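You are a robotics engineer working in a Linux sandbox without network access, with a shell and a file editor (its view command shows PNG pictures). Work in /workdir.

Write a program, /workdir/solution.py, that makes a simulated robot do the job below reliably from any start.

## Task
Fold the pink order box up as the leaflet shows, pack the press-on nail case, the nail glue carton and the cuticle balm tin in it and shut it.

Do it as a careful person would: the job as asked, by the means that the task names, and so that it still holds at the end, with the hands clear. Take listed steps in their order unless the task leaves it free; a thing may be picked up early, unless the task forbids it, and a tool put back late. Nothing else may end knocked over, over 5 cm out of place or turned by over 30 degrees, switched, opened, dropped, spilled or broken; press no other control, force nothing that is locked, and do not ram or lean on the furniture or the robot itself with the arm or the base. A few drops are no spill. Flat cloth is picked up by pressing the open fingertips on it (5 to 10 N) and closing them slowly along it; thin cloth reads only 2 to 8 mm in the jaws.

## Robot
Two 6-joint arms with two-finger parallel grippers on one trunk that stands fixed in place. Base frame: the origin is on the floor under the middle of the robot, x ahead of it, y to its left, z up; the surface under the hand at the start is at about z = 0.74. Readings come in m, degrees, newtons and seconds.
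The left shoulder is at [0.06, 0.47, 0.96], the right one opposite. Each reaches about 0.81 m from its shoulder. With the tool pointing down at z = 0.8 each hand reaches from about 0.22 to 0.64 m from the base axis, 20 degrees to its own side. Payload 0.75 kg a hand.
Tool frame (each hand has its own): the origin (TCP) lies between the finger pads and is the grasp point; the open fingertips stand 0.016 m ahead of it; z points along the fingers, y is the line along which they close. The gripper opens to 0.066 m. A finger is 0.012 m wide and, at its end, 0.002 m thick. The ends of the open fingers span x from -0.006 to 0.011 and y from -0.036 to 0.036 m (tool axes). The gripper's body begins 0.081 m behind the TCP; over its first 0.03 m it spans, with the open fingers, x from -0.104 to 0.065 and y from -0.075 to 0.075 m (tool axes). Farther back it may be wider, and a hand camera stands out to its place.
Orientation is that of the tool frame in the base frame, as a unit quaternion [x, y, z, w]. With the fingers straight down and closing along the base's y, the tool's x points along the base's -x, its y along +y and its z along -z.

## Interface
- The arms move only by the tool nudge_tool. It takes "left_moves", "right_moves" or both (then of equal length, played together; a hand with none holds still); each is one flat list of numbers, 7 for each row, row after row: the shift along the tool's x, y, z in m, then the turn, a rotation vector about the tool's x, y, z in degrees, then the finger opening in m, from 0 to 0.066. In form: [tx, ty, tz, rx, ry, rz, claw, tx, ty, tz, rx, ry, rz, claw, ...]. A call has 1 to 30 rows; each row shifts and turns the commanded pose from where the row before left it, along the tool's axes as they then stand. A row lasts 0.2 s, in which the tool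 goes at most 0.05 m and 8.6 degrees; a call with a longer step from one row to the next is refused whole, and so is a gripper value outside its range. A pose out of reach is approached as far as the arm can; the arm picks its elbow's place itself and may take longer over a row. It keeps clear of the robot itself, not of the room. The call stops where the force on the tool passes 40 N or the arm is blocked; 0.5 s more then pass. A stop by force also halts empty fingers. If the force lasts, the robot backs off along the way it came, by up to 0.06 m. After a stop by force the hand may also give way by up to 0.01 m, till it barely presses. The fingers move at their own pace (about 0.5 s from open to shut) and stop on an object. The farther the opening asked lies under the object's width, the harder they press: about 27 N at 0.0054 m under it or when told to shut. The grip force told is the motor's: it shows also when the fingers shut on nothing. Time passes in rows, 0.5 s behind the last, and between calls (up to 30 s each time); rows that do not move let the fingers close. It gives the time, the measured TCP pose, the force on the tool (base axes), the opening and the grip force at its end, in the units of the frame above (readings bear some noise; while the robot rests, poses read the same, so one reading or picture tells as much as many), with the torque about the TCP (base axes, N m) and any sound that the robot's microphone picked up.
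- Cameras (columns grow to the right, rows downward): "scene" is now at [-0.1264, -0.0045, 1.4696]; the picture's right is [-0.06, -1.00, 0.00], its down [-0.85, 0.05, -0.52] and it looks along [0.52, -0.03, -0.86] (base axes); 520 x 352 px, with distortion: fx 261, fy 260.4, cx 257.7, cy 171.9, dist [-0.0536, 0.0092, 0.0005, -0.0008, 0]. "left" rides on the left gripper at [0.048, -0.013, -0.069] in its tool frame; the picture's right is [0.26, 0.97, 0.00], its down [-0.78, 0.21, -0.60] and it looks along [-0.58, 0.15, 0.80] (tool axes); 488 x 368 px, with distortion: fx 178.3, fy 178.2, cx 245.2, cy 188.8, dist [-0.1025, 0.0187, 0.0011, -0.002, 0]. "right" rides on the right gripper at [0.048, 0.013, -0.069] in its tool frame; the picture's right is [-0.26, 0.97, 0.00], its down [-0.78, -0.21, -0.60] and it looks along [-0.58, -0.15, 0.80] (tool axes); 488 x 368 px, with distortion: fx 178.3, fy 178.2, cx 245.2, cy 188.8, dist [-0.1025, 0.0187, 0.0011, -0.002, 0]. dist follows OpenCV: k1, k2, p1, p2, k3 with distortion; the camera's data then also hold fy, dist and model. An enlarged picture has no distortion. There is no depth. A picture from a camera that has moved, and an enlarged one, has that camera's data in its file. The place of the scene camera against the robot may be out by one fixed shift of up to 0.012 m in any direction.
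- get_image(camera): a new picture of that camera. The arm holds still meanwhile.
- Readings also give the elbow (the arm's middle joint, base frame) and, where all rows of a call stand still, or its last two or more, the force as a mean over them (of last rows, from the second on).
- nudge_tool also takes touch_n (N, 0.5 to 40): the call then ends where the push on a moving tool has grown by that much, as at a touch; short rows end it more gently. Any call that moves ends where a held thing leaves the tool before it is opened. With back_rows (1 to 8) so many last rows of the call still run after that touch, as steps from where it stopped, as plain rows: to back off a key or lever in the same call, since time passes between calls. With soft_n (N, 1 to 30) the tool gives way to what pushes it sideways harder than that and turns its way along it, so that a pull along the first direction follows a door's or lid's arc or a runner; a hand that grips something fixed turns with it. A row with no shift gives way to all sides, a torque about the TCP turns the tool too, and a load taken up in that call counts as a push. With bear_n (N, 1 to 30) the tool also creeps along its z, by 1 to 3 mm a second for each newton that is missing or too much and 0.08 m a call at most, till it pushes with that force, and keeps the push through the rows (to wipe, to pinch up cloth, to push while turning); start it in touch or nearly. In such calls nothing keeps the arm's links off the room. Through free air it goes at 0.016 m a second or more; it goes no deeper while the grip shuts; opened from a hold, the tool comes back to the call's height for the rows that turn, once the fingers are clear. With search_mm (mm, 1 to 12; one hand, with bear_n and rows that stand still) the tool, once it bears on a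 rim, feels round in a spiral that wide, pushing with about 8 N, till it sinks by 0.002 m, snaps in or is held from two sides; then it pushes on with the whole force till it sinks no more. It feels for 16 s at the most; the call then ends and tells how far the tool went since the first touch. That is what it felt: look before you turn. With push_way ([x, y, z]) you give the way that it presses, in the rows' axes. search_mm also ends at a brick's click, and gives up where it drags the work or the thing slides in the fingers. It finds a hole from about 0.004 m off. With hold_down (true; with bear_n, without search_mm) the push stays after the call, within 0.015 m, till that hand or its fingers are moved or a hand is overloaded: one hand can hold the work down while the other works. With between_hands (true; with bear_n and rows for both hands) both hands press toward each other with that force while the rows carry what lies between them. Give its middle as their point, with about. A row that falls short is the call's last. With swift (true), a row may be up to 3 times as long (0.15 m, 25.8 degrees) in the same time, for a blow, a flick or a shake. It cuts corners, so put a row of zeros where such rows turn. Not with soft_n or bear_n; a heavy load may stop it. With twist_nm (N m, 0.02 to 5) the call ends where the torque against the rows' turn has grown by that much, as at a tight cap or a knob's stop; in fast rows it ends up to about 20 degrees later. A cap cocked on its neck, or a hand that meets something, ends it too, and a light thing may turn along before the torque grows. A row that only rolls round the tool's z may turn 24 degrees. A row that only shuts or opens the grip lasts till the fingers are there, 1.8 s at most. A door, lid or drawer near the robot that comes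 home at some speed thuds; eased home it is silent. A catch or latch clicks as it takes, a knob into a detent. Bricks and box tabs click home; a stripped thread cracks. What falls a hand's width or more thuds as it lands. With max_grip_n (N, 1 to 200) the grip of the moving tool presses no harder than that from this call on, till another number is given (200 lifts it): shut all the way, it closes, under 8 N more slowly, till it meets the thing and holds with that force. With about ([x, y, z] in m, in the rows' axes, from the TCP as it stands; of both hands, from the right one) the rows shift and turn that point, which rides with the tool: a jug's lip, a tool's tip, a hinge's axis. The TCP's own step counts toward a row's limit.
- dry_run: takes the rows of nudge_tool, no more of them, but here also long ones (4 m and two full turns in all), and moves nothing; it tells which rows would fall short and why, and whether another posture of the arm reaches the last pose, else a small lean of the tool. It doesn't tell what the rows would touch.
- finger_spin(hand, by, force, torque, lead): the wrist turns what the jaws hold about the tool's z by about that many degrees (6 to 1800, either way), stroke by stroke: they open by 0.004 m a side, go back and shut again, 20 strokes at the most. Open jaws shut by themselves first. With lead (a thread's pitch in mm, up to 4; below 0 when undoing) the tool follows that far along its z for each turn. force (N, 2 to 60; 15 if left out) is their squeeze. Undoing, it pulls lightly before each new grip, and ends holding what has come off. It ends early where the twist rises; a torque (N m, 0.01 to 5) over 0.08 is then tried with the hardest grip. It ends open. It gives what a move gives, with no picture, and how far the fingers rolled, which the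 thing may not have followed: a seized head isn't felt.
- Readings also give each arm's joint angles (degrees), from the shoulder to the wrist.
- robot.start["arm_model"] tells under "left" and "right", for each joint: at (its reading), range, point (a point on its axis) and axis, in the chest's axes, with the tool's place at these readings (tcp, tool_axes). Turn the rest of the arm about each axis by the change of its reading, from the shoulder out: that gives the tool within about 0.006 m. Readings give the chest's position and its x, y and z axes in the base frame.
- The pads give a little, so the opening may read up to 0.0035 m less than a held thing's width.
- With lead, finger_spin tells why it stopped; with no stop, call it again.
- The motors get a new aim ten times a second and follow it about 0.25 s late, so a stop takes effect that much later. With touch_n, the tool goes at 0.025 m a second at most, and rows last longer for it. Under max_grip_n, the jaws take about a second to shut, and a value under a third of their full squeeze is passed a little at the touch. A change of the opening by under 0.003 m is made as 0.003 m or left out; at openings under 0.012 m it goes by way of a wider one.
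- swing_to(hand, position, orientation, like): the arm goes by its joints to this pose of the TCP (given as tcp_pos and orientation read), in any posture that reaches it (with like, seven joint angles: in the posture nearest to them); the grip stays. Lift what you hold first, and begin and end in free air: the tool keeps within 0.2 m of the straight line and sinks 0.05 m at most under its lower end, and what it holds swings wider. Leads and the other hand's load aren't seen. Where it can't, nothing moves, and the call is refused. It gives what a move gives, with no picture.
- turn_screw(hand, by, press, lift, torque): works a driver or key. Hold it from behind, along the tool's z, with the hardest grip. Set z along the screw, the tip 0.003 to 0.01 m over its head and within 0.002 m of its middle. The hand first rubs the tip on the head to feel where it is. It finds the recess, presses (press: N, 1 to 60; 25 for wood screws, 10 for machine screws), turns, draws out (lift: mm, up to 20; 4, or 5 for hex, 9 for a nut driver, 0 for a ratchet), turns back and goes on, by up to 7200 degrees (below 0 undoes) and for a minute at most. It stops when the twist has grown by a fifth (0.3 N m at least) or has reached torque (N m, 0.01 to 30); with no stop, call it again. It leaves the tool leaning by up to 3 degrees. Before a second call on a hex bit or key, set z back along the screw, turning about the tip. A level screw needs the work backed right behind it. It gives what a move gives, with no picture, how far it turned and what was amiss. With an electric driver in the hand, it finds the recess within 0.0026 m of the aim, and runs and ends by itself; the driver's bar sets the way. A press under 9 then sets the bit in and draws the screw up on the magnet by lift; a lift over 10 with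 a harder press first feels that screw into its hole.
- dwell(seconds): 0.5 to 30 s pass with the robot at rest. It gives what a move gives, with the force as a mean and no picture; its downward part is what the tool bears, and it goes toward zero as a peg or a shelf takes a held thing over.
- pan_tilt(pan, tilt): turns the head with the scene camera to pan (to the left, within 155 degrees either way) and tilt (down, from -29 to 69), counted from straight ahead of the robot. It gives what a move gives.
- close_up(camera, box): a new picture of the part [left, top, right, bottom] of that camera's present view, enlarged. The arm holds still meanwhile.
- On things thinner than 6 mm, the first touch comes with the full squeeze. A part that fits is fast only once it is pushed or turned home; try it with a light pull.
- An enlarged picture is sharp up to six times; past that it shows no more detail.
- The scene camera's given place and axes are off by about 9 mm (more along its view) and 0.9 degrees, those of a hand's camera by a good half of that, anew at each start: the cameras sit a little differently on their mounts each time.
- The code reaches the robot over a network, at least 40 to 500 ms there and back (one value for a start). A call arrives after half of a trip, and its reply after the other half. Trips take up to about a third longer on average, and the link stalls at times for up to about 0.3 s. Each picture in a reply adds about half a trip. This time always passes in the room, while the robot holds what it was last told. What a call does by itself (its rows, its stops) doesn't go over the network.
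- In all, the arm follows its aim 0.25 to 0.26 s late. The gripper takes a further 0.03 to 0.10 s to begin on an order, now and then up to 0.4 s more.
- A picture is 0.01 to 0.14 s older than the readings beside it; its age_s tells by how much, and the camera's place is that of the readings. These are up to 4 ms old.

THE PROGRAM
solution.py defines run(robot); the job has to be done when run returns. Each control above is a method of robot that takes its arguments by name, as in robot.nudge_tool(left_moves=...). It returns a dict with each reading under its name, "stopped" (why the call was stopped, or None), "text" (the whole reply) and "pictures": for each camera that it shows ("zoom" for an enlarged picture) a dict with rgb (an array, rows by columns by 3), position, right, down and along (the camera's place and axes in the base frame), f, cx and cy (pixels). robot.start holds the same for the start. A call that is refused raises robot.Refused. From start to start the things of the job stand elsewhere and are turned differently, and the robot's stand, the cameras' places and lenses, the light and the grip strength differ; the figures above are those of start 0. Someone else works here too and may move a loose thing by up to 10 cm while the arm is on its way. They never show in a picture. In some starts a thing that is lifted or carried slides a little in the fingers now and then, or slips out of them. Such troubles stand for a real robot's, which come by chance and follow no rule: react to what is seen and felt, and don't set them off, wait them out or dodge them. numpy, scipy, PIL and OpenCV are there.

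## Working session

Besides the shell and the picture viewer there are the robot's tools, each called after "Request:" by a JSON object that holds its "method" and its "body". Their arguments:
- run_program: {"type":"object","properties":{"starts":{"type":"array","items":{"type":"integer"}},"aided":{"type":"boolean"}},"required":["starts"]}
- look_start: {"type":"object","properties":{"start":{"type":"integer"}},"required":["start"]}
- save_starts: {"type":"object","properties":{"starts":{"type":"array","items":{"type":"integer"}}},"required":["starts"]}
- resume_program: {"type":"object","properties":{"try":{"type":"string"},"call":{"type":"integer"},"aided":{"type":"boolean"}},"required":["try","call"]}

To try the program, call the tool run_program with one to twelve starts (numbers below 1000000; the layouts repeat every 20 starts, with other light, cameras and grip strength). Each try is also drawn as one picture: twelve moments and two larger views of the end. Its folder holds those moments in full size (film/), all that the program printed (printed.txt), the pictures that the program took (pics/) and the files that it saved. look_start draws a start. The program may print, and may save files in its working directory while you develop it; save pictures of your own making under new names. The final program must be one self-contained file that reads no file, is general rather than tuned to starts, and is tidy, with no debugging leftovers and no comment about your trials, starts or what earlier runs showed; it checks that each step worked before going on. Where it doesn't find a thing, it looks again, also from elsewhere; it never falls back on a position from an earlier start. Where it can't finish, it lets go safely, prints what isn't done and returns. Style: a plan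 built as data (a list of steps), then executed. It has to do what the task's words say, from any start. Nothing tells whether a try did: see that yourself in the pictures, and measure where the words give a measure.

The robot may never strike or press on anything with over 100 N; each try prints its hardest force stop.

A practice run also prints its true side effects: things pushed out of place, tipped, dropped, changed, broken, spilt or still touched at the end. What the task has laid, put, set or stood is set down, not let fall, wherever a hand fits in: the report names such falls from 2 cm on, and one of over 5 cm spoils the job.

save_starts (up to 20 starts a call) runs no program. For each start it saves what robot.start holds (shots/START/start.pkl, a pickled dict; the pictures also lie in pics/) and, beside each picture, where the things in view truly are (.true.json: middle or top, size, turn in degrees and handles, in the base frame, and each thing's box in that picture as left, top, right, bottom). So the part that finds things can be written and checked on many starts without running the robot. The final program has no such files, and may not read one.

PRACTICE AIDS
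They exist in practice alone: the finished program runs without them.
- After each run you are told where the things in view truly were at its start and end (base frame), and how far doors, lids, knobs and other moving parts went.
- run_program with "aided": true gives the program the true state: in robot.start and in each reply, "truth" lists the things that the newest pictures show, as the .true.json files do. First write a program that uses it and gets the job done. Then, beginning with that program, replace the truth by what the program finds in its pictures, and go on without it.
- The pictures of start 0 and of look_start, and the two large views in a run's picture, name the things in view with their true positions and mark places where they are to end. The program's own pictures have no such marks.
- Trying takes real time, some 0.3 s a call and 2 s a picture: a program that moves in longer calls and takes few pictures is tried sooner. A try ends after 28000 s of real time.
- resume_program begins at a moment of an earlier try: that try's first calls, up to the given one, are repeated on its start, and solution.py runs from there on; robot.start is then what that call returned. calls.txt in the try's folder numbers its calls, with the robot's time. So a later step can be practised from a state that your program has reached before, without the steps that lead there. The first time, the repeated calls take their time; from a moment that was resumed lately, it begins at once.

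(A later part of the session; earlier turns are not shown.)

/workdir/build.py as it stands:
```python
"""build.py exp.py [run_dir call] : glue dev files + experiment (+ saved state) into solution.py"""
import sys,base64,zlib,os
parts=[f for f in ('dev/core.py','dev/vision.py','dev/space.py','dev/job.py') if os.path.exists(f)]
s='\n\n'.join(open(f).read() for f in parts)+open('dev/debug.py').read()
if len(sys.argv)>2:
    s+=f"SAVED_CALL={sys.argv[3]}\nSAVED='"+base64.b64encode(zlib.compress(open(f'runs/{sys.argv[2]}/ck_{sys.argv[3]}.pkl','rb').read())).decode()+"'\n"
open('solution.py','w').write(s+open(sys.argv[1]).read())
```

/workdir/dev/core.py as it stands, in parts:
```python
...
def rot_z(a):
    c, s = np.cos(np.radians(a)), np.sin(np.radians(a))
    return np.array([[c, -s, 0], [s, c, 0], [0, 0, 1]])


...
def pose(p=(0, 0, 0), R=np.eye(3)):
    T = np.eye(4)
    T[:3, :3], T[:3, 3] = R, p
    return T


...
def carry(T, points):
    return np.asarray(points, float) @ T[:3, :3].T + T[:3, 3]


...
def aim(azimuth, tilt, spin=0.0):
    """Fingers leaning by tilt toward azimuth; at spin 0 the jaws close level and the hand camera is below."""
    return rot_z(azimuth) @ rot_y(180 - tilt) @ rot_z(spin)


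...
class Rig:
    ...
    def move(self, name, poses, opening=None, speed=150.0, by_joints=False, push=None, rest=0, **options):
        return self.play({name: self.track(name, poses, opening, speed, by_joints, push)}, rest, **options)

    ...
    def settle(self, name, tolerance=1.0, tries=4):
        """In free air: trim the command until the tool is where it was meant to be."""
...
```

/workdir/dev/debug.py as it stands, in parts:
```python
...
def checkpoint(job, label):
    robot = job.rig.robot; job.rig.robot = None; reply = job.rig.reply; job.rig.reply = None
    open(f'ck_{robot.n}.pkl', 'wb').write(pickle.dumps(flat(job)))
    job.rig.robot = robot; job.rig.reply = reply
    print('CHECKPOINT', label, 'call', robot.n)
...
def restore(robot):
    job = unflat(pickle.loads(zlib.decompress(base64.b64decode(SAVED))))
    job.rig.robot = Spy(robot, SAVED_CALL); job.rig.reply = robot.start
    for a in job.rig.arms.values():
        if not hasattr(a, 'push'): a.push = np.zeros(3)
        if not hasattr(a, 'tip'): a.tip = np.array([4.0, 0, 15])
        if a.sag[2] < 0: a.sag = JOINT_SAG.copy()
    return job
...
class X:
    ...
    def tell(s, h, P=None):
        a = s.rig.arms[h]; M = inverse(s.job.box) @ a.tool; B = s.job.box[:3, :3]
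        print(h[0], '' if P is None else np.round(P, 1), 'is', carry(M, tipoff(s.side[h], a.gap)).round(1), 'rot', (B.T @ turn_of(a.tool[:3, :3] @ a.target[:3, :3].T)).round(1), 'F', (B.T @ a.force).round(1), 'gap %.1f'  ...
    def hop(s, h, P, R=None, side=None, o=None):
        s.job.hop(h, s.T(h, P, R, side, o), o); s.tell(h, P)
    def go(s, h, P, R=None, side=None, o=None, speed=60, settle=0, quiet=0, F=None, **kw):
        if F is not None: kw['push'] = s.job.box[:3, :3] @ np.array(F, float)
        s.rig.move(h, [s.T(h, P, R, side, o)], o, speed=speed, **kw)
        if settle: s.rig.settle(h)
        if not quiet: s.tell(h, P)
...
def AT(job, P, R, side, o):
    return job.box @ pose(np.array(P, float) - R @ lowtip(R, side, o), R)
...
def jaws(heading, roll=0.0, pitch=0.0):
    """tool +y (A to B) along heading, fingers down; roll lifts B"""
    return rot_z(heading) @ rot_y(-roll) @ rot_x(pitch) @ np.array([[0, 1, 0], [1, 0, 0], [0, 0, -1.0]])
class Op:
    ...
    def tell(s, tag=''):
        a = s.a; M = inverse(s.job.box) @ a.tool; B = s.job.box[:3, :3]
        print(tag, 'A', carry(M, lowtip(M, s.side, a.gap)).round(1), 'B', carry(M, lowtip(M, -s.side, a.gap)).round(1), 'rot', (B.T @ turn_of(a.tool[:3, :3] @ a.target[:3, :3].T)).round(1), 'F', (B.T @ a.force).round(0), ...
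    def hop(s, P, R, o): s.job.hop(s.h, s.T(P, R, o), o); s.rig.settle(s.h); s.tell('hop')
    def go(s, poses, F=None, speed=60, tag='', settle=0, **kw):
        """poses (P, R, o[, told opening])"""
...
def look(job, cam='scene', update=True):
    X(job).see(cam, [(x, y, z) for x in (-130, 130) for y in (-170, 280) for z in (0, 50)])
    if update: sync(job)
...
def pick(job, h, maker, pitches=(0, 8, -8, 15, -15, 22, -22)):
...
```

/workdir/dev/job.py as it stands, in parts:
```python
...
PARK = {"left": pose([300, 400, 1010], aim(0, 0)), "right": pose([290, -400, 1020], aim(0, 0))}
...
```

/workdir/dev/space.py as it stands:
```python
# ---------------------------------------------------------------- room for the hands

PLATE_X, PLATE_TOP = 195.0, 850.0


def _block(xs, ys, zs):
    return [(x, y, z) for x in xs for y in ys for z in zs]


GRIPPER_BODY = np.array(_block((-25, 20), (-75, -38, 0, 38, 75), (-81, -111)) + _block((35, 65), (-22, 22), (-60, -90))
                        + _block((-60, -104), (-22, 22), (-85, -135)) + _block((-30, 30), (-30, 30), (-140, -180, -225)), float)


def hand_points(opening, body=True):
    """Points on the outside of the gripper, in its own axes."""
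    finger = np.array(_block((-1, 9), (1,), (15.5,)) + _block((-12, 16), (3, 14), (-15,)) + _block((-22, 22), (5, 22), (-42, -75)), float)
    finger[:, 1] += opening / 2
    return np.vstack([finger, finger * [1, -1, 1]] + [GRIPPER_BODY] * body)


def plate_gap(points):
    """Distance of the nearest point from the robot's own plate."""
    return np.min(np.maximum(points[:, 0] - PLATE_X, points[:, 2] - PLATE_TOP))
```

Request:
{"method": "resume_program", "body": {"try": "023_start5", "call": 59, "aided": true}}

```text
start 5: the program ran to its end; ended at 232 s after 54 calls; force stops 0; side effects: none; picture: runs/025_start5/film.png
truly, at the start (base frame, m): pink order box middle [0.327, -0.139, 0.741], turned -146.0 degrees; press-on nail case middle [0.509, -0.004, 0.756], turned -132.0 degrees; pink order box inside top [0.328, -0.14, 0.743], turned -146.0 degrees; nail glue carton middle [0.45, 0.05, 0.756], turned -132.0 degrees; cuticle balm tin middle [0.394, 0.1, 0.756], turned -132.0 degrees; pink order box left front ear middle [0.362, -0.003, 0.741], turned to -0.0 degrees (shut 90.0, open 0.0); order board middle [0.45, 0.05, 0.744], turned -132.0 degrees; pink order box back wall middle [0.378, -0.214, 0.741], turned to -0.0 degrees (shut 90.0, open 0.0); pink order box right side middle [0.24, -0.198, 0.741], turned to -0.0 degrees (shut 90.0, open 0.0); pink order box front wall middle [0.276, -0.064, 0.741], turned to -0.0 degrees (shut 90.0, open 0.0); pink order box inner wall middle [0.246, -0.02, 0.741], turned to 0.0 degrees (shut 90.0, open 0.0); pink order box left side middle [0.414, -0.08, 0.741], turned to -0.0 degrees (shut 90.0, open 0.0); pink order box wall top middle [0.261, -0.042, 0.741], turned to -0.0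 degrees (shut 90.0, open 0.0); pink order box right back ear middle [0.29, -0.272, 0.741], turned to 0.0 degrees (shut 90.0, open 0.0); pink order box right front ear middle [0.188, -0.121, 0.741], turned to -0.0 degrees (shut 90.0, open 0.0); pink order box left back ear middle [0.464, -0.154, 0.741], turned to 0.0 degrees (shut 90.0, open 0.0)
truly, at the end (base frame, m): pink order box middle [0.347, -0.188, 0.742], turned -151.0 degrees; press-on nail case middle [0.509, -0.004, 0.756], turned -132.0 degrees; pink order box inside top [0.348, -0.189, 0.743], turned -151.0 degrees; nail glue carton middle [0.45, 0.05, 0.756], turned -132.0 degrees; cuticle balm tin middle [0.394, 0.1, 0.756], turned -132.0 degrees; pink order box left side middle [0.436, -0.139, 0.754], turned to 31.6 degrees (shut 90.0, open 0.0); pink order box left front ear middle [0.392, -0.058, 0.754], turned to 0.0 degrees (shut 90.0, open 0.0); pink order box left back ear middle [0.48, -0.218, 0.754], turned to 0.0 degrees (shut 90.0, open 0.0); pink order box front wall middle [0.304, -0.109, 0.742], turned to 0.2 degrees (shut 90.0, open 0.0); pink order box back wall middle [0.391, -0.267, 0.742], turned to -0.0 degrees (shut 90.0, open 0.0); pink order box wall top middle [0.291, -0.085, 0.742], turned to -0.0 degrees (shut 90.0, open 0.0); pink order box inner wall middle [0.278, -0.062, 0.742], turned to -0.0 degrees (shut 90.0, open 0.0); order board middle [0.45, 0.05, 0.744], turned -132.0 degrees; pink order box left lid wing middle [0.516, -0.298, 0.742], turned to 0.1 degrees (shut 90.0, open 0.0); pink order box right side middle [0.255, -0.239, 0.742], turned to 0.1 degrees (shut 90.0, open 0.0); pink order box lid middle [0.432, -0.342, 0.742], turned to 0.0 degrees (shut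 90.0, open 0.0)
truly, parts that move: pink order box left front ear turns from 90 (shut) to 0 (open) degrees: -0 at the start, -0 to -0 on the way, 0 at the end; pink order box back wall turns from 90 (shut) to 0 (open) degrees: -0 at the start, -0 to -0 on the way, -0 at the end; pink order box right side turns from 90 (shut) to 0 (open) degrees: -0 at the start, -0 to 0.1 on the way, 0.1 at the end; pink order box front wall turns from 90 (shut) to 0 (open) degrees: -0 at the start, -0 to 0.2 on the way, 0.2 at the end; pink order box inner wall turns from 90 (shut) to 0 (open) degrees: 0 at the start, 0 to 0 on the way, -0 at the end; pink order box left side turns from 90 (shut) to 0 (open) degrees: -0 at the start, -0 to 61.6 on the way, 31.6 at the end; pink order box wall top turns from 90 (shut) to 0 (open) degrees: -0 at the start, -0 to -0 on the way, -0 at the end; pink order box right back ear turns from 90 (shut) to 0 (open) degrees: 0 at the start, 0 to 0 on the way, 0 at the end
41] -153.0 tilt 0; left side 52.4
back A [-64.5  -1.8   3.3] B [-114.9   -2.4    2. ] rot [-0.3 -0.5  0.7] F [12.  4. 23.] gap 49.2
   SEE 87 right box [0.343, -0.185, 0.742] -152.0 tilt 0; left side 22.0
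close A [-64.9  -2.1   3.1] B [-107.    -2.3    2.1] rot [-0.  -0.4  0.4] F [-12.  -2.  16.] gap 40.9
close A [-63.9  -1.7   4.2] B [-103.7   -1.8    3.7] rot [-0.1  0.4  0.1] F [-14.  -3.  16.] gap 38.6
   SEE 90 right box [0.341, -0.186, 0.741] -152.0 tilt 0; left side 24.8
rolled A [-62.5  -2.    4.5] B [-96.4  -2.3  25.4] rot [ 0.2 -0.2  0.5] F [ 4. -0. 24.] gap 38.6
   SEE 92 right box [0.341, -0.186, 0.741] -152.0 tilt 0; left side 57.1
back A [-64.2  -3.    3.1] B [-112.1   -3.7    1.8] rot [-0.2 -0.5  0.8] F [12.  3. 22.] gap 46.7
   SEE 94 right box [0.343, -0.186, 0.742] -152.0 tilt 0; left side 23.9
close A [-64.5  -3.6   3.4] B [-105.7   -3.8    2.6] rot [-0.3 -0.1  0.2] F [-12.  -4.  16.] gap 40.0
   SEE 96 right box [0.343, -0.186, 0.741] -152.0 tilt 0; left side 24.7
rolled A [-63.6  -4.    3.7] B [-97.9  -4.1  24.8] rot [-0.3 -0.3  0.3] F [-1. -2. 18.] gap 39.1
   SEE 98 right box [0.343, -0.186, 0.741] -152.0 tilt 0; left side 58.2
back A [-64.8  -5.6   3.2] B [-113.1   -6.2    2.1] rot [-0.5 -0.4  0.7] F [14.  3. 22.] gap 47.1
   SEE 100 right box [0.344, -0.186, 0.742] -151.0 tilt 0; left side 25.7
close A [-64.8  -5.8   3.3] B [-105.6   -6.2    2.8] rot [-0.5  0.3  0.6] F [-12.  -3.  16.] gap 39.6
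close A [-62.3  -5.    3.8] B [-102.4   -5.1    3.3] rot [-0.5  0.3  0.1] F [-13.  -4.  16.] gap 38.9
   SEE 103 right box [0.341, -0.187, 0.741] -152.0 tilt 0; left side 27.8
rolled A [-61.4  -5.2   3.5] B [-95.1  -5.2  24.3] rot [-0.1 -0.3  0.1] F [ 5. -0. 24.] gap 38.4
   SEE 105 right box [0.341, -0.187, 0.741] -152.0 tilt 0; left side 60.4
over A [-57.4  -3.2   6. ] B [-88.2  -3.5  21. ] rot [-0.3  0.8  0.6] F [-0. -2. 20.] gap 33.1
   SEE 107 right box [0.337, -0.192, 0.741] -152.0 tilt 0; left side 61.6
opened A [-65.8  -3.2   3.6] B [-109.    -3.3    7.3] rot [-0.5 -0.1  0.2] F [11.  3.  8.] gap 42.1
   SEE 109 right box [0.347, -0.188, 0.741] -151.0 tilt 0; left side 31.6
 A [-66.6   0.7  68.3] B [-109.2    0.9   71.7] rot [ 0.  -0.4 -0.3] F [ 0. -0. -6.] gap 41.6
   SEE 111 scene box [0.347, -0.188, 0.742] -151.0 tilt 0; left side 31.6
   moved [15.1  3.8] -0.1 now [ 340.6 -187.6 -151.5]
CHECKPOINT left call 111
   SEE 113 scene box [0.347, -0.188, 0.742] -151.0 tilt 0; left side 31.6
   moved [0. 0.] 0.0 now [ 340.6 -187.6 -151.5]
```

```bash
cd /workdir; head -22 runs/025_start5/printed.txt; ls runs/025_start5/pics | tail -30 | grep png | tr '\n' ' '
```

```text
   pick (np.float64(5.966406253712997), -8, 1, (np.float64(7.63540870251175), np.float64(83.39685690818851), np.float64(40.77148013417866)))
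   flips [[ 20. 166.  70.]
 [ 20. 160.  83.]]
hop A [-66.7  -0.3  61.9] B [-133.8   -0.1   59.4] rot [ 0.3 -0.1 -0.1] F [-1.  0. -4.] gap 66.0
hover A [-67.3   0.3  11.3] B [-134.5    0.4    9.1] rot [ 0.1  0.1 -0.1] F [10.  3.  2.] gap 66.0
down A [-67.6   0.3   3.2] B [-134.7    0.2    0.9] rot [-0.   0.   0.1] F [13.  3. 25.] gap 66.0
closed A [-67.8  -0.2   3.4] B [-129.4   -0.5    1.4] rot [0.  0.2 0.3] F [-14.  -3.  15.] gap 60.5
12 A [-66.5  -0.3   3.4] B [-123.6   -0.1   14.8] rot [-0.  -0.7 -0.1] F [-11.  -1.  15.] gap 57.0
rolled A [-65.5  -0.2   3.8] B [-111.1   -0.    32. ] rot [-0.1 -0.4 -0.2] F [-4. -1. 15.] gap 52.4
   SEE 71 right box [0.354, -0.179, 0.741] -152.0 tilt 0; left side 2.1
back A [-65.3  -0.3   3.3] B [-127.2   -1.2    1.7] rot [-0.2 -0.4  0.8] F [11.  2. 21.] gap 60.7
   SEE 73 right box [0.354, -0.179, 0.741] -152.0 tilt 0; left side 2.1
close A [-64.5  -0.6   3.4] B [-120.2   -0.8    2.4] rot [-0.1  0.   0.1] F [-8. -0. 17.] gap 54.5
   SEE 75 right box [0.351, -0.181, 0.741] -152.0 tilt 0; left side 2.7
rolled A [-64.3  -1.1   3.7] B [-109.4   -0.7   31.4] rot [-0.2 -0.4 -0.3] F [-2. -1. 18.] gap 51.7
   SEE 77 right box [0.35, -0.181, 0.741] -152.0 tilt 0; left side 40.8
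back A [-64.1  -1.    3.2] B [-126.3   -2.2    1.8] rot [-0.4 -0.3  1.1] F [13.  4. 22.] gap 61.0
   SEE 79 right box [0.35, -0.181, 0.741] -152.0 tilt 0; left side 15.8
close A [-64.5  -1.4   3.3] B [-117.8   -2.1    2. ] rot [-0.3 -0.5  0.7] F [-10.  -2.  17.] gap 52.2
close A [-66.3  -1.2   3.5] B [-112.4   -1.2    3. ] rot [-0.1  0.3  0. ] F [-14.  -4.  14.] gap 44.9
close A [-64.3  -0.7   3.4] B [-106.9   -0.8    2.9] rot [-0.1  0.3  0.1] F [-11.  -2.  16.] gap 41.4
   SEE 83 right box [0.342, -0.186, 0.741] -152.0 tilt 0; left side 19.9
107_right.png 109_right.png 112_right.png 115_right.png 117_right.png 120_right.png 122_right.png 124_right.png 126_right.png 130_right.png 132_right.png 134_right.png 137_right.png 139_zoom.png 142_zoom.png 
```

```bash
cd /workdir
cat >> dev/debug.py <<'E'
def radial(job, h, P):
    d = carry(job.box, P) - job.rig.arms[h].shoulder; return np.degrees(np.arctan2(d[1], d[0])) - job.place[2]
def hold(job, h, at, tilt, force=18, daz=0, spin=0):
    x = X(job); P = np.r_[at, 3.0]; R = aim(radial(job, h, P) + daz, tilt, spin); a = job.rig.arms[h]; a.tip = np.array([4.0, 0, 15])
    job.hop(h, AT(job, P + [0, 0, 70], R, 0, 0), 0.0); job.rig.move(h, [AT(job, P + [0, 0, 8], R, 0, 0)]); job.rig.settle(h)
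    job.rig.move(h, [AT(job, P, R, 0, 0)], speed=30, push=[0, 0, -force], rest=1); x.tell(h)
def unhold(job, h, up=70):
    a = job.rig.arms[h]; T = a.target
    job.rig.move(h, [T], push=[0, 0, 0]); job.rig.move(h, [pose([0, 0, up]) @ T])
E
cat > e.py <<'E'
def run(robot):
    job=restore(robot); h='right'; x=X(job); a=job.rig.arms[h]; a.tip=np.array([4.,0,15])
    job.hop(h,pose([330,-330,950],aim(0,0)),0.0)
    hold(job,'left',(-10,-45),38)
    def P(th,r=36): return np.array([-81.5-r*np.cos(np.radians(th))-3.5*np.sin(np.radians(th)),40,1.5+r*np.sin(np.radians(th))-3.5*np.cos(np.radians(th))])
    R=jaws(180,-15,0)
    op=Op(job,h,[(P(30),R,0),(P(150),R,0)]); op.side=0
    out=np.array([-150,40,8.])
    op.hop(out+[0,0,70],R,0); op.go([(out,R,0)])
    op.go([([-105,40,8],R,0)]); look(job,h,False)
    for th in (90,115,140,165):
        op.go([(P(t),R,0) for t in np.arange(45,th+1,5)],rest=1,tag=str(th)); look(job,h,False)
        op.go([(P(t),R,0) for t in np.arange(th,44,-5)]+[([-125,40,20],R,0)],rest=1,speed=100); look(job,h,False)
    checkpoint(job,'over')
    job.rig.robot.dwell(seconds=30); look(job,h,False)
    op.go([(P(t),R,0) for t in np.arange(45,th+1,5)],rest=1,tag=str(th)); look(job,h,False)
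    job.rig.robot.dwell(seconds=30); look(job,h,False)
    op.go([(P(t),R,0) for t in np.arange(th,44,-5)]+[([-125,40,20],R,0)],rest=1,speed=100); look(job,h,False)
E
python3 build.py e.py 025_start5 111
```

```text
(no output)
```

Request:
{"method": "resume_program", "body": {"try": "025_start5", "call": 111, "aided": true}}

```text
start 5: the program ran to its end; ended at 358 s after 40 calls; force stops 0; side effects: order box is still touched; picture: runs/026_start5/film.png
truly, at the start (base frame, m): pink order box middle [0.327, -0.139, 0.741], turned -146.0 degrees; press-on nail case middle [0.509, -0.004, 0.756], turned -132.0 degrees; pink order box inside top [0.328, -0.14, 0.743], turned -146.0 degrees; nail glue carton middle [0.45, 0.05, 0.756], turned -132.0 degrees; cuticle balm tin middle [0.394, 0.1, 0.756], turned -132.0 degrees; pink order box left front ear middle [0.362, -0.003, 0.741], turned to -0.0 degrees (shut 90.0, open 0.0); order board middle [0.45, 0.05, 0.744], turned -132.0 degrees; pink order box back wall middle [0.378, -0.214, 0.741], turned to -0.0 degrees (shut 90.0, open 0.0); pink order box right side middle [0.24, -0.198, 0.741], turned to -0.0 degrees (shut 90.0, open 0.0); pink order box front wall middle [0.276, -0.064, 0.741], turned to -0.0 degrees (shut 90.0, open 0.0); pink order box inner wall middle [0.246, -0.02, 0.741], turned to 0.0 degrees (shut 90.0, open 0.0); pink order box left side middle [0.414, -0.08, 0.741], turned to -0.0 degrees (shut 90.0, open 0.0); pink order box wall top middle [0.261, -0.042, 0.741], turned to -0.0 degrees (shut 90.0, open 0.0); pink order box right back ear middle [0.29, -0.272, 0.741], turned to 0.0 degrees (shut 90.0, open 0.0); pink order box right front ear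 middle [0.188, -0.121, 0.741], turned to -0.0 degrees (shut 90.0, open 0.0); pink order box left back ear middle [0.464, -0.154, 0.741], turned to 0.0 degrees (shut 90.0, open 0.0)
truly, at the end (base frame, m): pink order box middle [0.347, -0.19, 0.741], turned -152.0 degrees; press-on nail case middle [0.509, -0.004, 0.756], turned -132.0 degrees; pink order box inside top [0.348, -0.191, 0.743], turned -152.0 degrees; nail glue carton middle [0.45, 0.05, 0.756], turned -132.0 degrees; cuticle balm tin middle [0.394, 0.1, 0.756], turned -132.0 degrees; pink order box front wall middle [0.304, -0.11, 0.742], turned to 0.1 degrees (shut 90.0, open 0.0); pink order box left side middle [0.42, -0.15, 0.765], turned to 86.4 degrees (shut 90.0, open 0.0); pink order box left back ear middle [0.467, -0.226, 0.765], turned to -11.4 degrees (shut 90.0, open 0.0); pink order box wall top middle [0.291, -0.087, 0.742], turned to -0.0 degrees (shut 90.0, open 0.0); pink order box left front ear middle [0.381, -0.067, 0.765], turned to -11.4 degrees (shut 90.0, open 0.0); pink order box inner wall middle [0.279, -0.063, 0.742], turned to -0.0 degrees (shut 90.0, open 0.0); pink order box right front ear middle [0.211, -0.158, 0.742], turned to 0.0 degrees (shut 90.0, open 0.0); pink order box right side middle [0.254, -0.24, 0.742], turned to 0.1 degrees (shut 90.0, open 0.0); pink order box back wall middle [0.39, -0.269, 0.742], turned to 0.0 degrees (shut 90.0, open 0.0); pink order box left lid wing middle [0.515, -0.302, 0.742], turned to 0.1 degrees (shut 90.0, open 0.0); pink order box right back ear middle [0.297, -0.318, 0.742], turned to 0.0 degrees (shut 90.0, open 0.0)
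truly, parts that move: pink order box left front ear turns from 90 (shut) to 0 (open) degrees: -0 at the start, -24.9 to -0 on the way, -11.4 at the end; pink order box back wall turns from 90 (shut) to 0 (open) degrees: -0 at the start, -0 to -0 on the way, 0 at the end; pink order box right side turns from 90 (shut) to 0 (open) degrees: -0 at the start, -0 to 0.1 on the way, 0.1 at the end; pink order box front wall turns from 90 (shut) to 0 (open) degrees: -0 at the start, -0 to 0.2 on the way, 0.1 at the end; pink order box inner wall turns from 90 (shut) to 0 (open) degrees: 0 at the start, 0 to 0 on the way, -0 at the end; pink order box left side turns from 90 (shut) to 0 (open) degrees: -0 at the start, -0 to 145 on the way, 86.4 at the end; pink order box wall top turns from 90 (shut) to 0 (open) degrees: -0 at the start, -0 to -0 on the way, -0 at the end; pink order box right back ear turns from 90 (shut) to 0 (open) degrees: 0 at the start, 0 to 0 on the way, 0 at the end
155.  84.]]
hop A [-148.4   40.    76.4] B [-148.4   40.    76.4] rot [ 0.  -0.3 -0.1] F [ 7.  1. -0.] gap 0.0
 A [-151.8   40.5   13.9] B [-151.8   40.5   13.9] rot [-0.1  0.4 -0.2] F [-2. -1.  3.] gap 0.0
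 A [-115.    39.6   21.8] B [-115.    39.6   21.8] rot [-0.4  2.5 -0.1] F [-17.  -3.   4.] gap 0.0
   SEE 127 right box [0.347, -0.188, 0.741] -151.0 tilt 0; left side 53.0
90 A [-85.8  39.5  37.8] B [-85.8  39.5  37.8] rot [-0.   0.4 -0.1] F [-16.  -2.  -5.] gap 0.0
   SEE 129 right box [0.347, -0.189, 0.741] -151.0 tilt 0; left side 89.5
 A [-125.9   40.1   25.4] B [-125.9   40.1   25.4] rot [-0.1  0.6  0. ] F [15.  2.  2.] gap 0.0
   SEE 131 right box [0.347, -0.189, 0.741] -151.0 tilt 0; left side 45.4
115 A [-72.5  41.2  38. ] B [-72.5  41.2  38. ] rot [-0.1  0.8 -0.2] F [-15.  -1.  -1.] gap 0.0
   SEE 133 right box [0.347, -0.189, 0.741] -151.0 tilt 0; left side 108.0
 A [-125.2   39.9   25.8] B [-125.2   39.9   25.8] rot [ 0.   0.9 -0. ] F [14.  3.  2.] gap 0.0
   SEE 135 right box [0.347, -0.189, 0.741] -151.0 tilt 0; left side 55.6
140 A [-58.7  40.6  32.4] B [-58.7  40.6  32.4] rot [-0.   1.  -0.3] F [-12.  -0.  -1.] gap 0.0
   SEE 137 right box [0.347, -0.189, 0.741] -151.0 tilt 0; left side 130.0
 A [-125.    39.2   25.3] B [-125.    39.2   25.3] rot [0.3 0.7 0. ] F [14.  2.  2.] gap 0.0
   SEE 139 right box [0.347, -0.189, 0.741] -151.0 tilt 0; left side 68.4
165 A [-54.3  40.2  26.4] B [-54.3  40.2  26.4] rot [-0.2  1.9 -0.6] F [-8. -0. 11.] gap 0.0
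   SEE 141 right box [0.347, -0.189, 0.741] -151.0 tilt 0; left side 140.8; left back ear -12.5; left front ear -12.6
 A [-125.2   40.    25.6] B [-125.2   40.    25.6] rot [ 0.   0.7 -0.3] F [14.  2.  1.] gap 0.0
   SEE 143 right box [0.347, -0.189, 0.741] -152.0 tilt 0; left side 77.9; left back ear -1.2; left front ear -1.2
CHECKPOINT over call 143
   SEE 145 right box [0.347, -0.189, 0.741] -152.0 tilt 0; left side 77.9; left back ear -1.2; left front ear -1.2
165 A [-54.1  40.1  26.3] B [-54.1  40.1  26.3] rot [-0.3  2.  -0.6] F [-7.  0.  9.] gap 0.0
   SEE 147 right box [0.347, -0.189, 0.741] -152.0 tilt 0; left side 140.3; left back ear -11.9; left front ear -11.9
   SEE 149 right box [0.347, -0.19, 0.741] -152.0 tilt 0; left side 145.0; left back ear -24.8; left front ear -24.9
 A [-123.7   40.4   25.1] B [-123.7   40.4   25.1] rot [-0.2  0.9 -0.1] F [15.  2.  2.] gap 0.0
   SEE 151 right box [0.347, -0.19, 0.741] -152.0 tilt 0; left side 86.4; left back ear -11.4; left front ear -11.4
```

```bash
cd /workdir
cat >> dev/debug.py <<'E'
def contact_gap(th, t, a, L):
    th, t = np.radians([th, t]); r = np.linspace(0, L, 80)
    p = np.stack([a + r * np.cos(th) + 1.5 * np.sin(th), -1.5 + r * np.sin(th) - 1.5 * np.cos(th)], 1)
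    depth = p @ [-np.sin(t), np.cos(t)]; g = p @ [np.cos(t), np.sin(t)] - 0.1 * depth
    return g[depth > -0.3].max()
def edge_line(th, a, L, below=1.2):
    th = np.radians(th); p = np.array([a + L * np.cos(th) + below * np.sin(th), -1.5 + L * np.sin(th) - below * np.cos(th)])
    return np.degrees(np.arctan2(p[1], p[0])), np.hypot(*p)
def stroke(job, h, at, heading, L, a=21, top=68, force=24):
    u = rot_z(heading)[:, 0]; o = min(66, L + a + 6); C = np.r_[at, 3.0]; P = C - a * u; t0 = -2.6; roll = edge_line(top, a, L)[0]
    pitch, flip = pick(job, h, lambda p: [(P, jaws(heading, t, p), o) for t in (0, roll / 2, roll)] + [(P, jaws(heading, roll, p), 20)])
    J = lambda t: jaws(heading, t, pitch)
    op = Op(job, h, [(P, J(0), o)], flip); op.hop(P + [0, 0, 60], J(t0), o); op.go([(P + [0, 0, 8], J(t0), o)], settle=1, tag='hover')
    op.go([(P, J(t0), o)], F=[0, 0, -force], speed=30, tag='down', rest=1)
    F = -4 * u + [0, 0, -force]; g = L + a - 1.2
    op.go([(P, J(t0), g + 1), (P, J(t0), g, g - 3)], F=F, max_grip_n=14, tag='closed', rest=3)
    def rows(ths, under): return [(P, J(edge_line(th, a, L)[0]), edge_line(th, a, L)[1] - 2.2, edge_line(th, a, L)[1] - 1.2 - under) for th in ths]
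    op.go(rows((2, 4, 7, 11, 15, 20, 25), 6), tag='25'); look(job, h, False)
    op.go(rows(np.arange(30, 51, 5), 7), tag='50'); look(job, h, False)
    op.go(rows(np.linspace(55, top, 4), 8), tag='top'); look(job, h, False)
    op.go([(P, J(roll), contact_gap(th, roll, a, L) - 1.2, contact_gap(th, roll, a, L) - 7) for th in np.arange(75, 121, 5)], max_grip_n=20, tag='120', rest=2); look(job, h, False)
    op.go([(P, J(t), w) for t, w in zip(np.linspace(roll - 3, 5, 7), np.linspace(op.a.gap + 8, 60, 7))], F=[0, 0, -3], tag='opened', rest=1)
    op.go([(P + [0, 0, 70], J(5), 60)], F=[0, 0, 0]); look(job)
def flatten(job, h, at, heading, L, top=175, force=20):
    u = rot_z(heading)[:, 0]; a = L + 5; C = np.r_[at, 3.0]; P = C - a * u; o = 66
    pitch, flip = pick(job, h, lambda p: [(P, jaws(heading, t, p), o) for t in (0, 20, 35)] + [(P, jaws(heading, 35, p), 20)])
    J = lambda t: jaws(heading, t, pitch)
    op = Op(job, h, [(P, J(0), o)], flip); op.hop(P + [0, 0, 60], J(5), o); op.go([(P + [0, 0, 8], J(5), o)], settle=1, tag='hover')
    op.go([(P, J(5), o)], F=[0, 0, -force], speed=30, tag='down', rest=1)
    roll = lambda th: np.interp(th, [60, 100, 125, 150, 175], [5, 22, 35, 33, 20])
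    def rows(ths): return [(P, J(roll(th)), contact_gap(th, roll(th), a, L) - 1.2) for th in ths]
    op.go(rows(np.arange(65, 126, 5)), F=-3 * u + [0, 0, -force], max_grip_n=200, tag='125', rest=1); look(job, h, False)
    op.go(rows(np.arange(130, top + 1, 5)), tag='top', rest=2); look(job, h, False)
    return op, rows, P, J
E
cat > e.py <<'E'
def run(robot):
    job=restore(robot); h='right'; x=X(job); a=job.rig.arms[h]
    unhold(job,'right'); unhold(job,'left'); job.hop('left',PARK['left'],66.); look(job)
    checkpoint(job,'free')
    stroke(job,h,(77,190),0,38.6)
    checkpoint(job,'stroked')
    if job.angles['right wing']<45: return
    op,rows,P,J=flatten(job,h,(77,190),0,38.6)
    for wait in (0,10,30,60):
        for k in range(wait//10): job.rig.robot.dwell(seconds=10)
        op.tell('held'); look(job,h,False)
        op.go(rows(np.arange(170,74,-10)),rest=1); look(job,h,False)
        op.go(rows(np.arange(85,176,10)),rest=2)
    op.go(rows(np.arange(170,74,-10)),rest=1)
    op.go([(P + [0, 0, 70], J(5), 66)], F=[0, 0, 0]); look(job)
E
python3 build.py e.py 026_start5 143
```

```text
(no output)
```

Request:
{"method": "resume_program", "body": {"try": "026_start5", "call": 143, "aided": true}}

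```text
start 5: the program ran to its end; ended at 326 s after 27 calls; force stops 1, the hardest at 50 N; side effects: none; picture: runs/027_start5/film.png
truly, at the start (base frame, m): pink order box middle [0.327, -0.139, 0.741], turned -146.0 degrees; press-on nail case middle [0.509, -0.004, 0.756], turned -132.0 degrees; pink order box inside top [0.328, -0.14, 0.743], turned -146.0 degrees; nail glue carton middle [0.45, 0.05, 0.756], turned -132.0 degrees; cuticle balm tin middle [0.394, 0.1, 0.756], turned -132.0 degrees; pink order box left front ear middle [0.362, -0.003, 0.741], turned to -0.0 degrees (shut 90.0, open 0.0); order board middle [0.45, 0.05, 0.744], turned -132.0 degrees; pink order box back wall middle [0.378, -0.214, 0.741], turned to -0.0 degrees (shut 90.0, open 0.0); pink order box right side middle [0.24, -0.198, 0.741], turned to -0.0 degrees (shut 90.0, open 0.0); pink order box front wall middle [0.276, -0.064, 0.741], turned to -0.0 degrees (shut 90.0, open 0.0); pink order box inner wall middle [0.246, -0.02, 0.741], turned to 0.0 degrees (shut 90.0, open 0.0); pink order box left side middle [0.414, -0.08, 0.741], turned to -0.0 degrees (shut 90.0, open 0.0); pink order box wall top middle [0.261, -0.042, 0.741], turned to -0.0 degrees (shut 90.0, open 0.0); pink order box right back ear middle [0.29, -0.272, 0.741], turned to 0.0 degrees (shut 90.0, open 0.0); pink order box right front ear middle [0.188, -0.121, 0.741], turned to -0.0 degrees (shut 90.0, open 0.0); pink order box left back ear middle [0.464, -0.154, 0.741], turned to 0.0 degrees (shut 90.0, open 0.0)
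truly, at the end (base frame, m): pink order box middle [0.349, -0.19, 0.742], turned -151.0 degrees; press-on nail case middle [0.509, -0.004, 0.756], turned -132.0 degrees; pink order box inside top [0.349, -0.191, 0.743], turned -151.0 degrees; nail glue carton middle [0.45, 0.05, 0.756], turned -132.0 degrees; cuticle balm tin middle [0.394, 0.1, 0.756], turned -132.0 degrees; pink order box right lid wing middle [0.352, -0.391, 0.744], turned to 8.9 degrees (shut 90.0, open 0.0); pink order box lid middle [0.433, -0.343, 0.741], turned to 0.0 degrees (shut 90.0, open 0.0); pink order box right back ear middle [0.3, -0.319, 0.742], turned to 0.0 degrees (shut 90.0, open 0.0); pink order box lid flap middle [0.472, -0.414, 0.742], turned to 0.1 degrees (shut 90.0, open 0.0); pink order box back wall middle [0.392, -0.269, 0.742], turned to -0.0 degrees (shut 90.0, open 0.0); pink order box left lid wing middle [0.517, -0.3, 0.742], turned to 0.1 degrees (shut 90.0, open 0.0); pink order box left back ear middle [0.468, -0.226, 0.764], turned to -1.2 degrees (shut 90.0, open 0.0); pink order box right side middle [0.257, -0.241, 0.742], turned to 0.1 degrees (shut 90.0, open 0.0); order box leaflet middle [0.637, -0.429, 0.873], turned -132.0 degrees; pink order box left side middle [0.424, -0.148, 0.765], turned to 77.7 degrees (shut 90.0, open 0.0); pink order box right front ear middle [0.212, -0.16, 0.742], turned to 0.0 degrees (shut 90.0, open 0.0)
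truly, parts that move: pink order box left front ear turns from 90 (shut) to 0 (open) degrees: -0 at the start, -12.6 to -0 on the way, -1.2 at the end; pink order box back wall turns from 90 (shut) to 0 (open) degrees: -0 at the start, -0.1 to -0 on the way, -0 at the end; pink order box right side turns from 90 (shut) to 0 (open) degrees: -0 at the start, -0 to 0.1 on the way, 0.1 at the end; pink order box front wall turns from 90 (shut) to 0 (open) degrees: -0 at the start, -0 to 0.2 on the way, 0.1 at the end; pink order box inner wall turns from 90 (shut) to 0 (open) degrees: 0 at the start, 0 to 0 on the way, -0 at the end; pink order box left side turns from 90 (shut) to 0 (open) degrees: -0 at the start, -0 to 140.8 on the way, 77.7 at the end; pink order box wall top turns from 90 (shut) to 0 (open) degrees: -0 at the start, -0 to -0 on the way, -0 at the end; pink order box right back ear turns from 90 (shut) to 0 (open) degrees: 0 at the start, 0 to 0 on the way, 0 at the end
   SEE 149 scene box [0.348, -0.191, 0.742] -151.0 tilt 0; left side 77.8; left back ear -1.2; left front ear -1.2
   moved [0.9 2.6] -0.3 now [ 341.  -190.3 -151.8]
CHECKPOINT free call 149
   pick (np.float64(7.916785398802929), 0, 1, (np.float64(14.465352104798718), np.float64(73.57387189748465), np.float64(15.093229788654185)))
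   flips [[14. 77. 78.]
 [14. 84. 78.]]
hop A [ 55.1 190.   63.5] B [122.2 190.2  60.4] rot [-0.   0.   0.2] F [ 5. -1.  1.] gap 66.0
hover A [ 55.8 190.5  10.4] B [123.  190.5   7.4] rot [ 0.2 -0.  -0. ] F [-3.  1. -5.] gap 66.0
down A [ 59.4 190.2   2.7] B [126.3 189.9   0.4] rot [-0.2 -0.7 -0.3] F [ 3.  0. 32.] gap 65.8
closed A [ 59.7 189.6   2.8] B [116.2 189.4   0.6] rot [ 0.2 -0.4 -0.3] F [14. -2. 32.] gap 55.4
25 A [ 59.2 189.4   3.2] B [112.7 189.2  16.1] rot [ 0.3  0.1 -0.2] F [16. -3. 32.] gap 53.8
   SEE 161 right box [0.348, -0.191, 0.742] -151.0 tilt 0; left side 77.8; left back ear -1.2; right lid wing 23.4
   # 162 ['stopped in row 4 (right hand): the force on the tool passed its limit at 50 N (the readings are from after the stop); the commanded pose is now the measured one']
50 A [ 58.9 189.9   4. ] B [108.6 190.   23.1] rot [0. 0. 0.] F [-2.  0.  8.] gap 52.0
   SEE 163 right box [0.348, -0.19, 0.742] -151.0 tilt 0; left side 77.8; left back ear -1.2; right lid wing 11.4
top A [ 52.5 191.5   8.4] B [ 85.6 191.2  35.9] rot [ 0.3  3.  -0.2] F [ 8. -2.  3.] gap 41.9
   SEE 165 right box [0.347, -0.191, 0.742] -151.0 tilt 0; left side 77.7; left back ear -1.2; right lid wing 11.4
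120 A [ 52.1 190.5   8.5] B [ 64.8 190.4  19.2] rot [ 0.3  2.6 -0.3] F [ 9. -1.  2.] gap 15.4
   SEE 167 right box [0.347, -0.191, 0.742] -151.0 tilt 0; left side 77.7; left back ear -1.2; right lid wing 11.4
opened A [ 51.7 191.9   6.5] B [113.1 191.4   9.4] rot [ 0.4  2.3 -0.5] F [-6.  1. -3.] gap 60.3
 A [ 53.4 190.7  78.2] B [114.9 190.3  80.6] rot [ 0.3  2.8 -0.3] F [ 1. -0. -5.] gap 60.3
   SEE 170 scene box [0.349, -0.19, 0.742] -151.0 tilt 0; left side 77.7; left back ear -1.2; right lid wing 8.9
   moved [-1.  -0.3] 0.4 now [ 341.8 -189.5 -151.4]
CHECKPOINT stroked call 170
```

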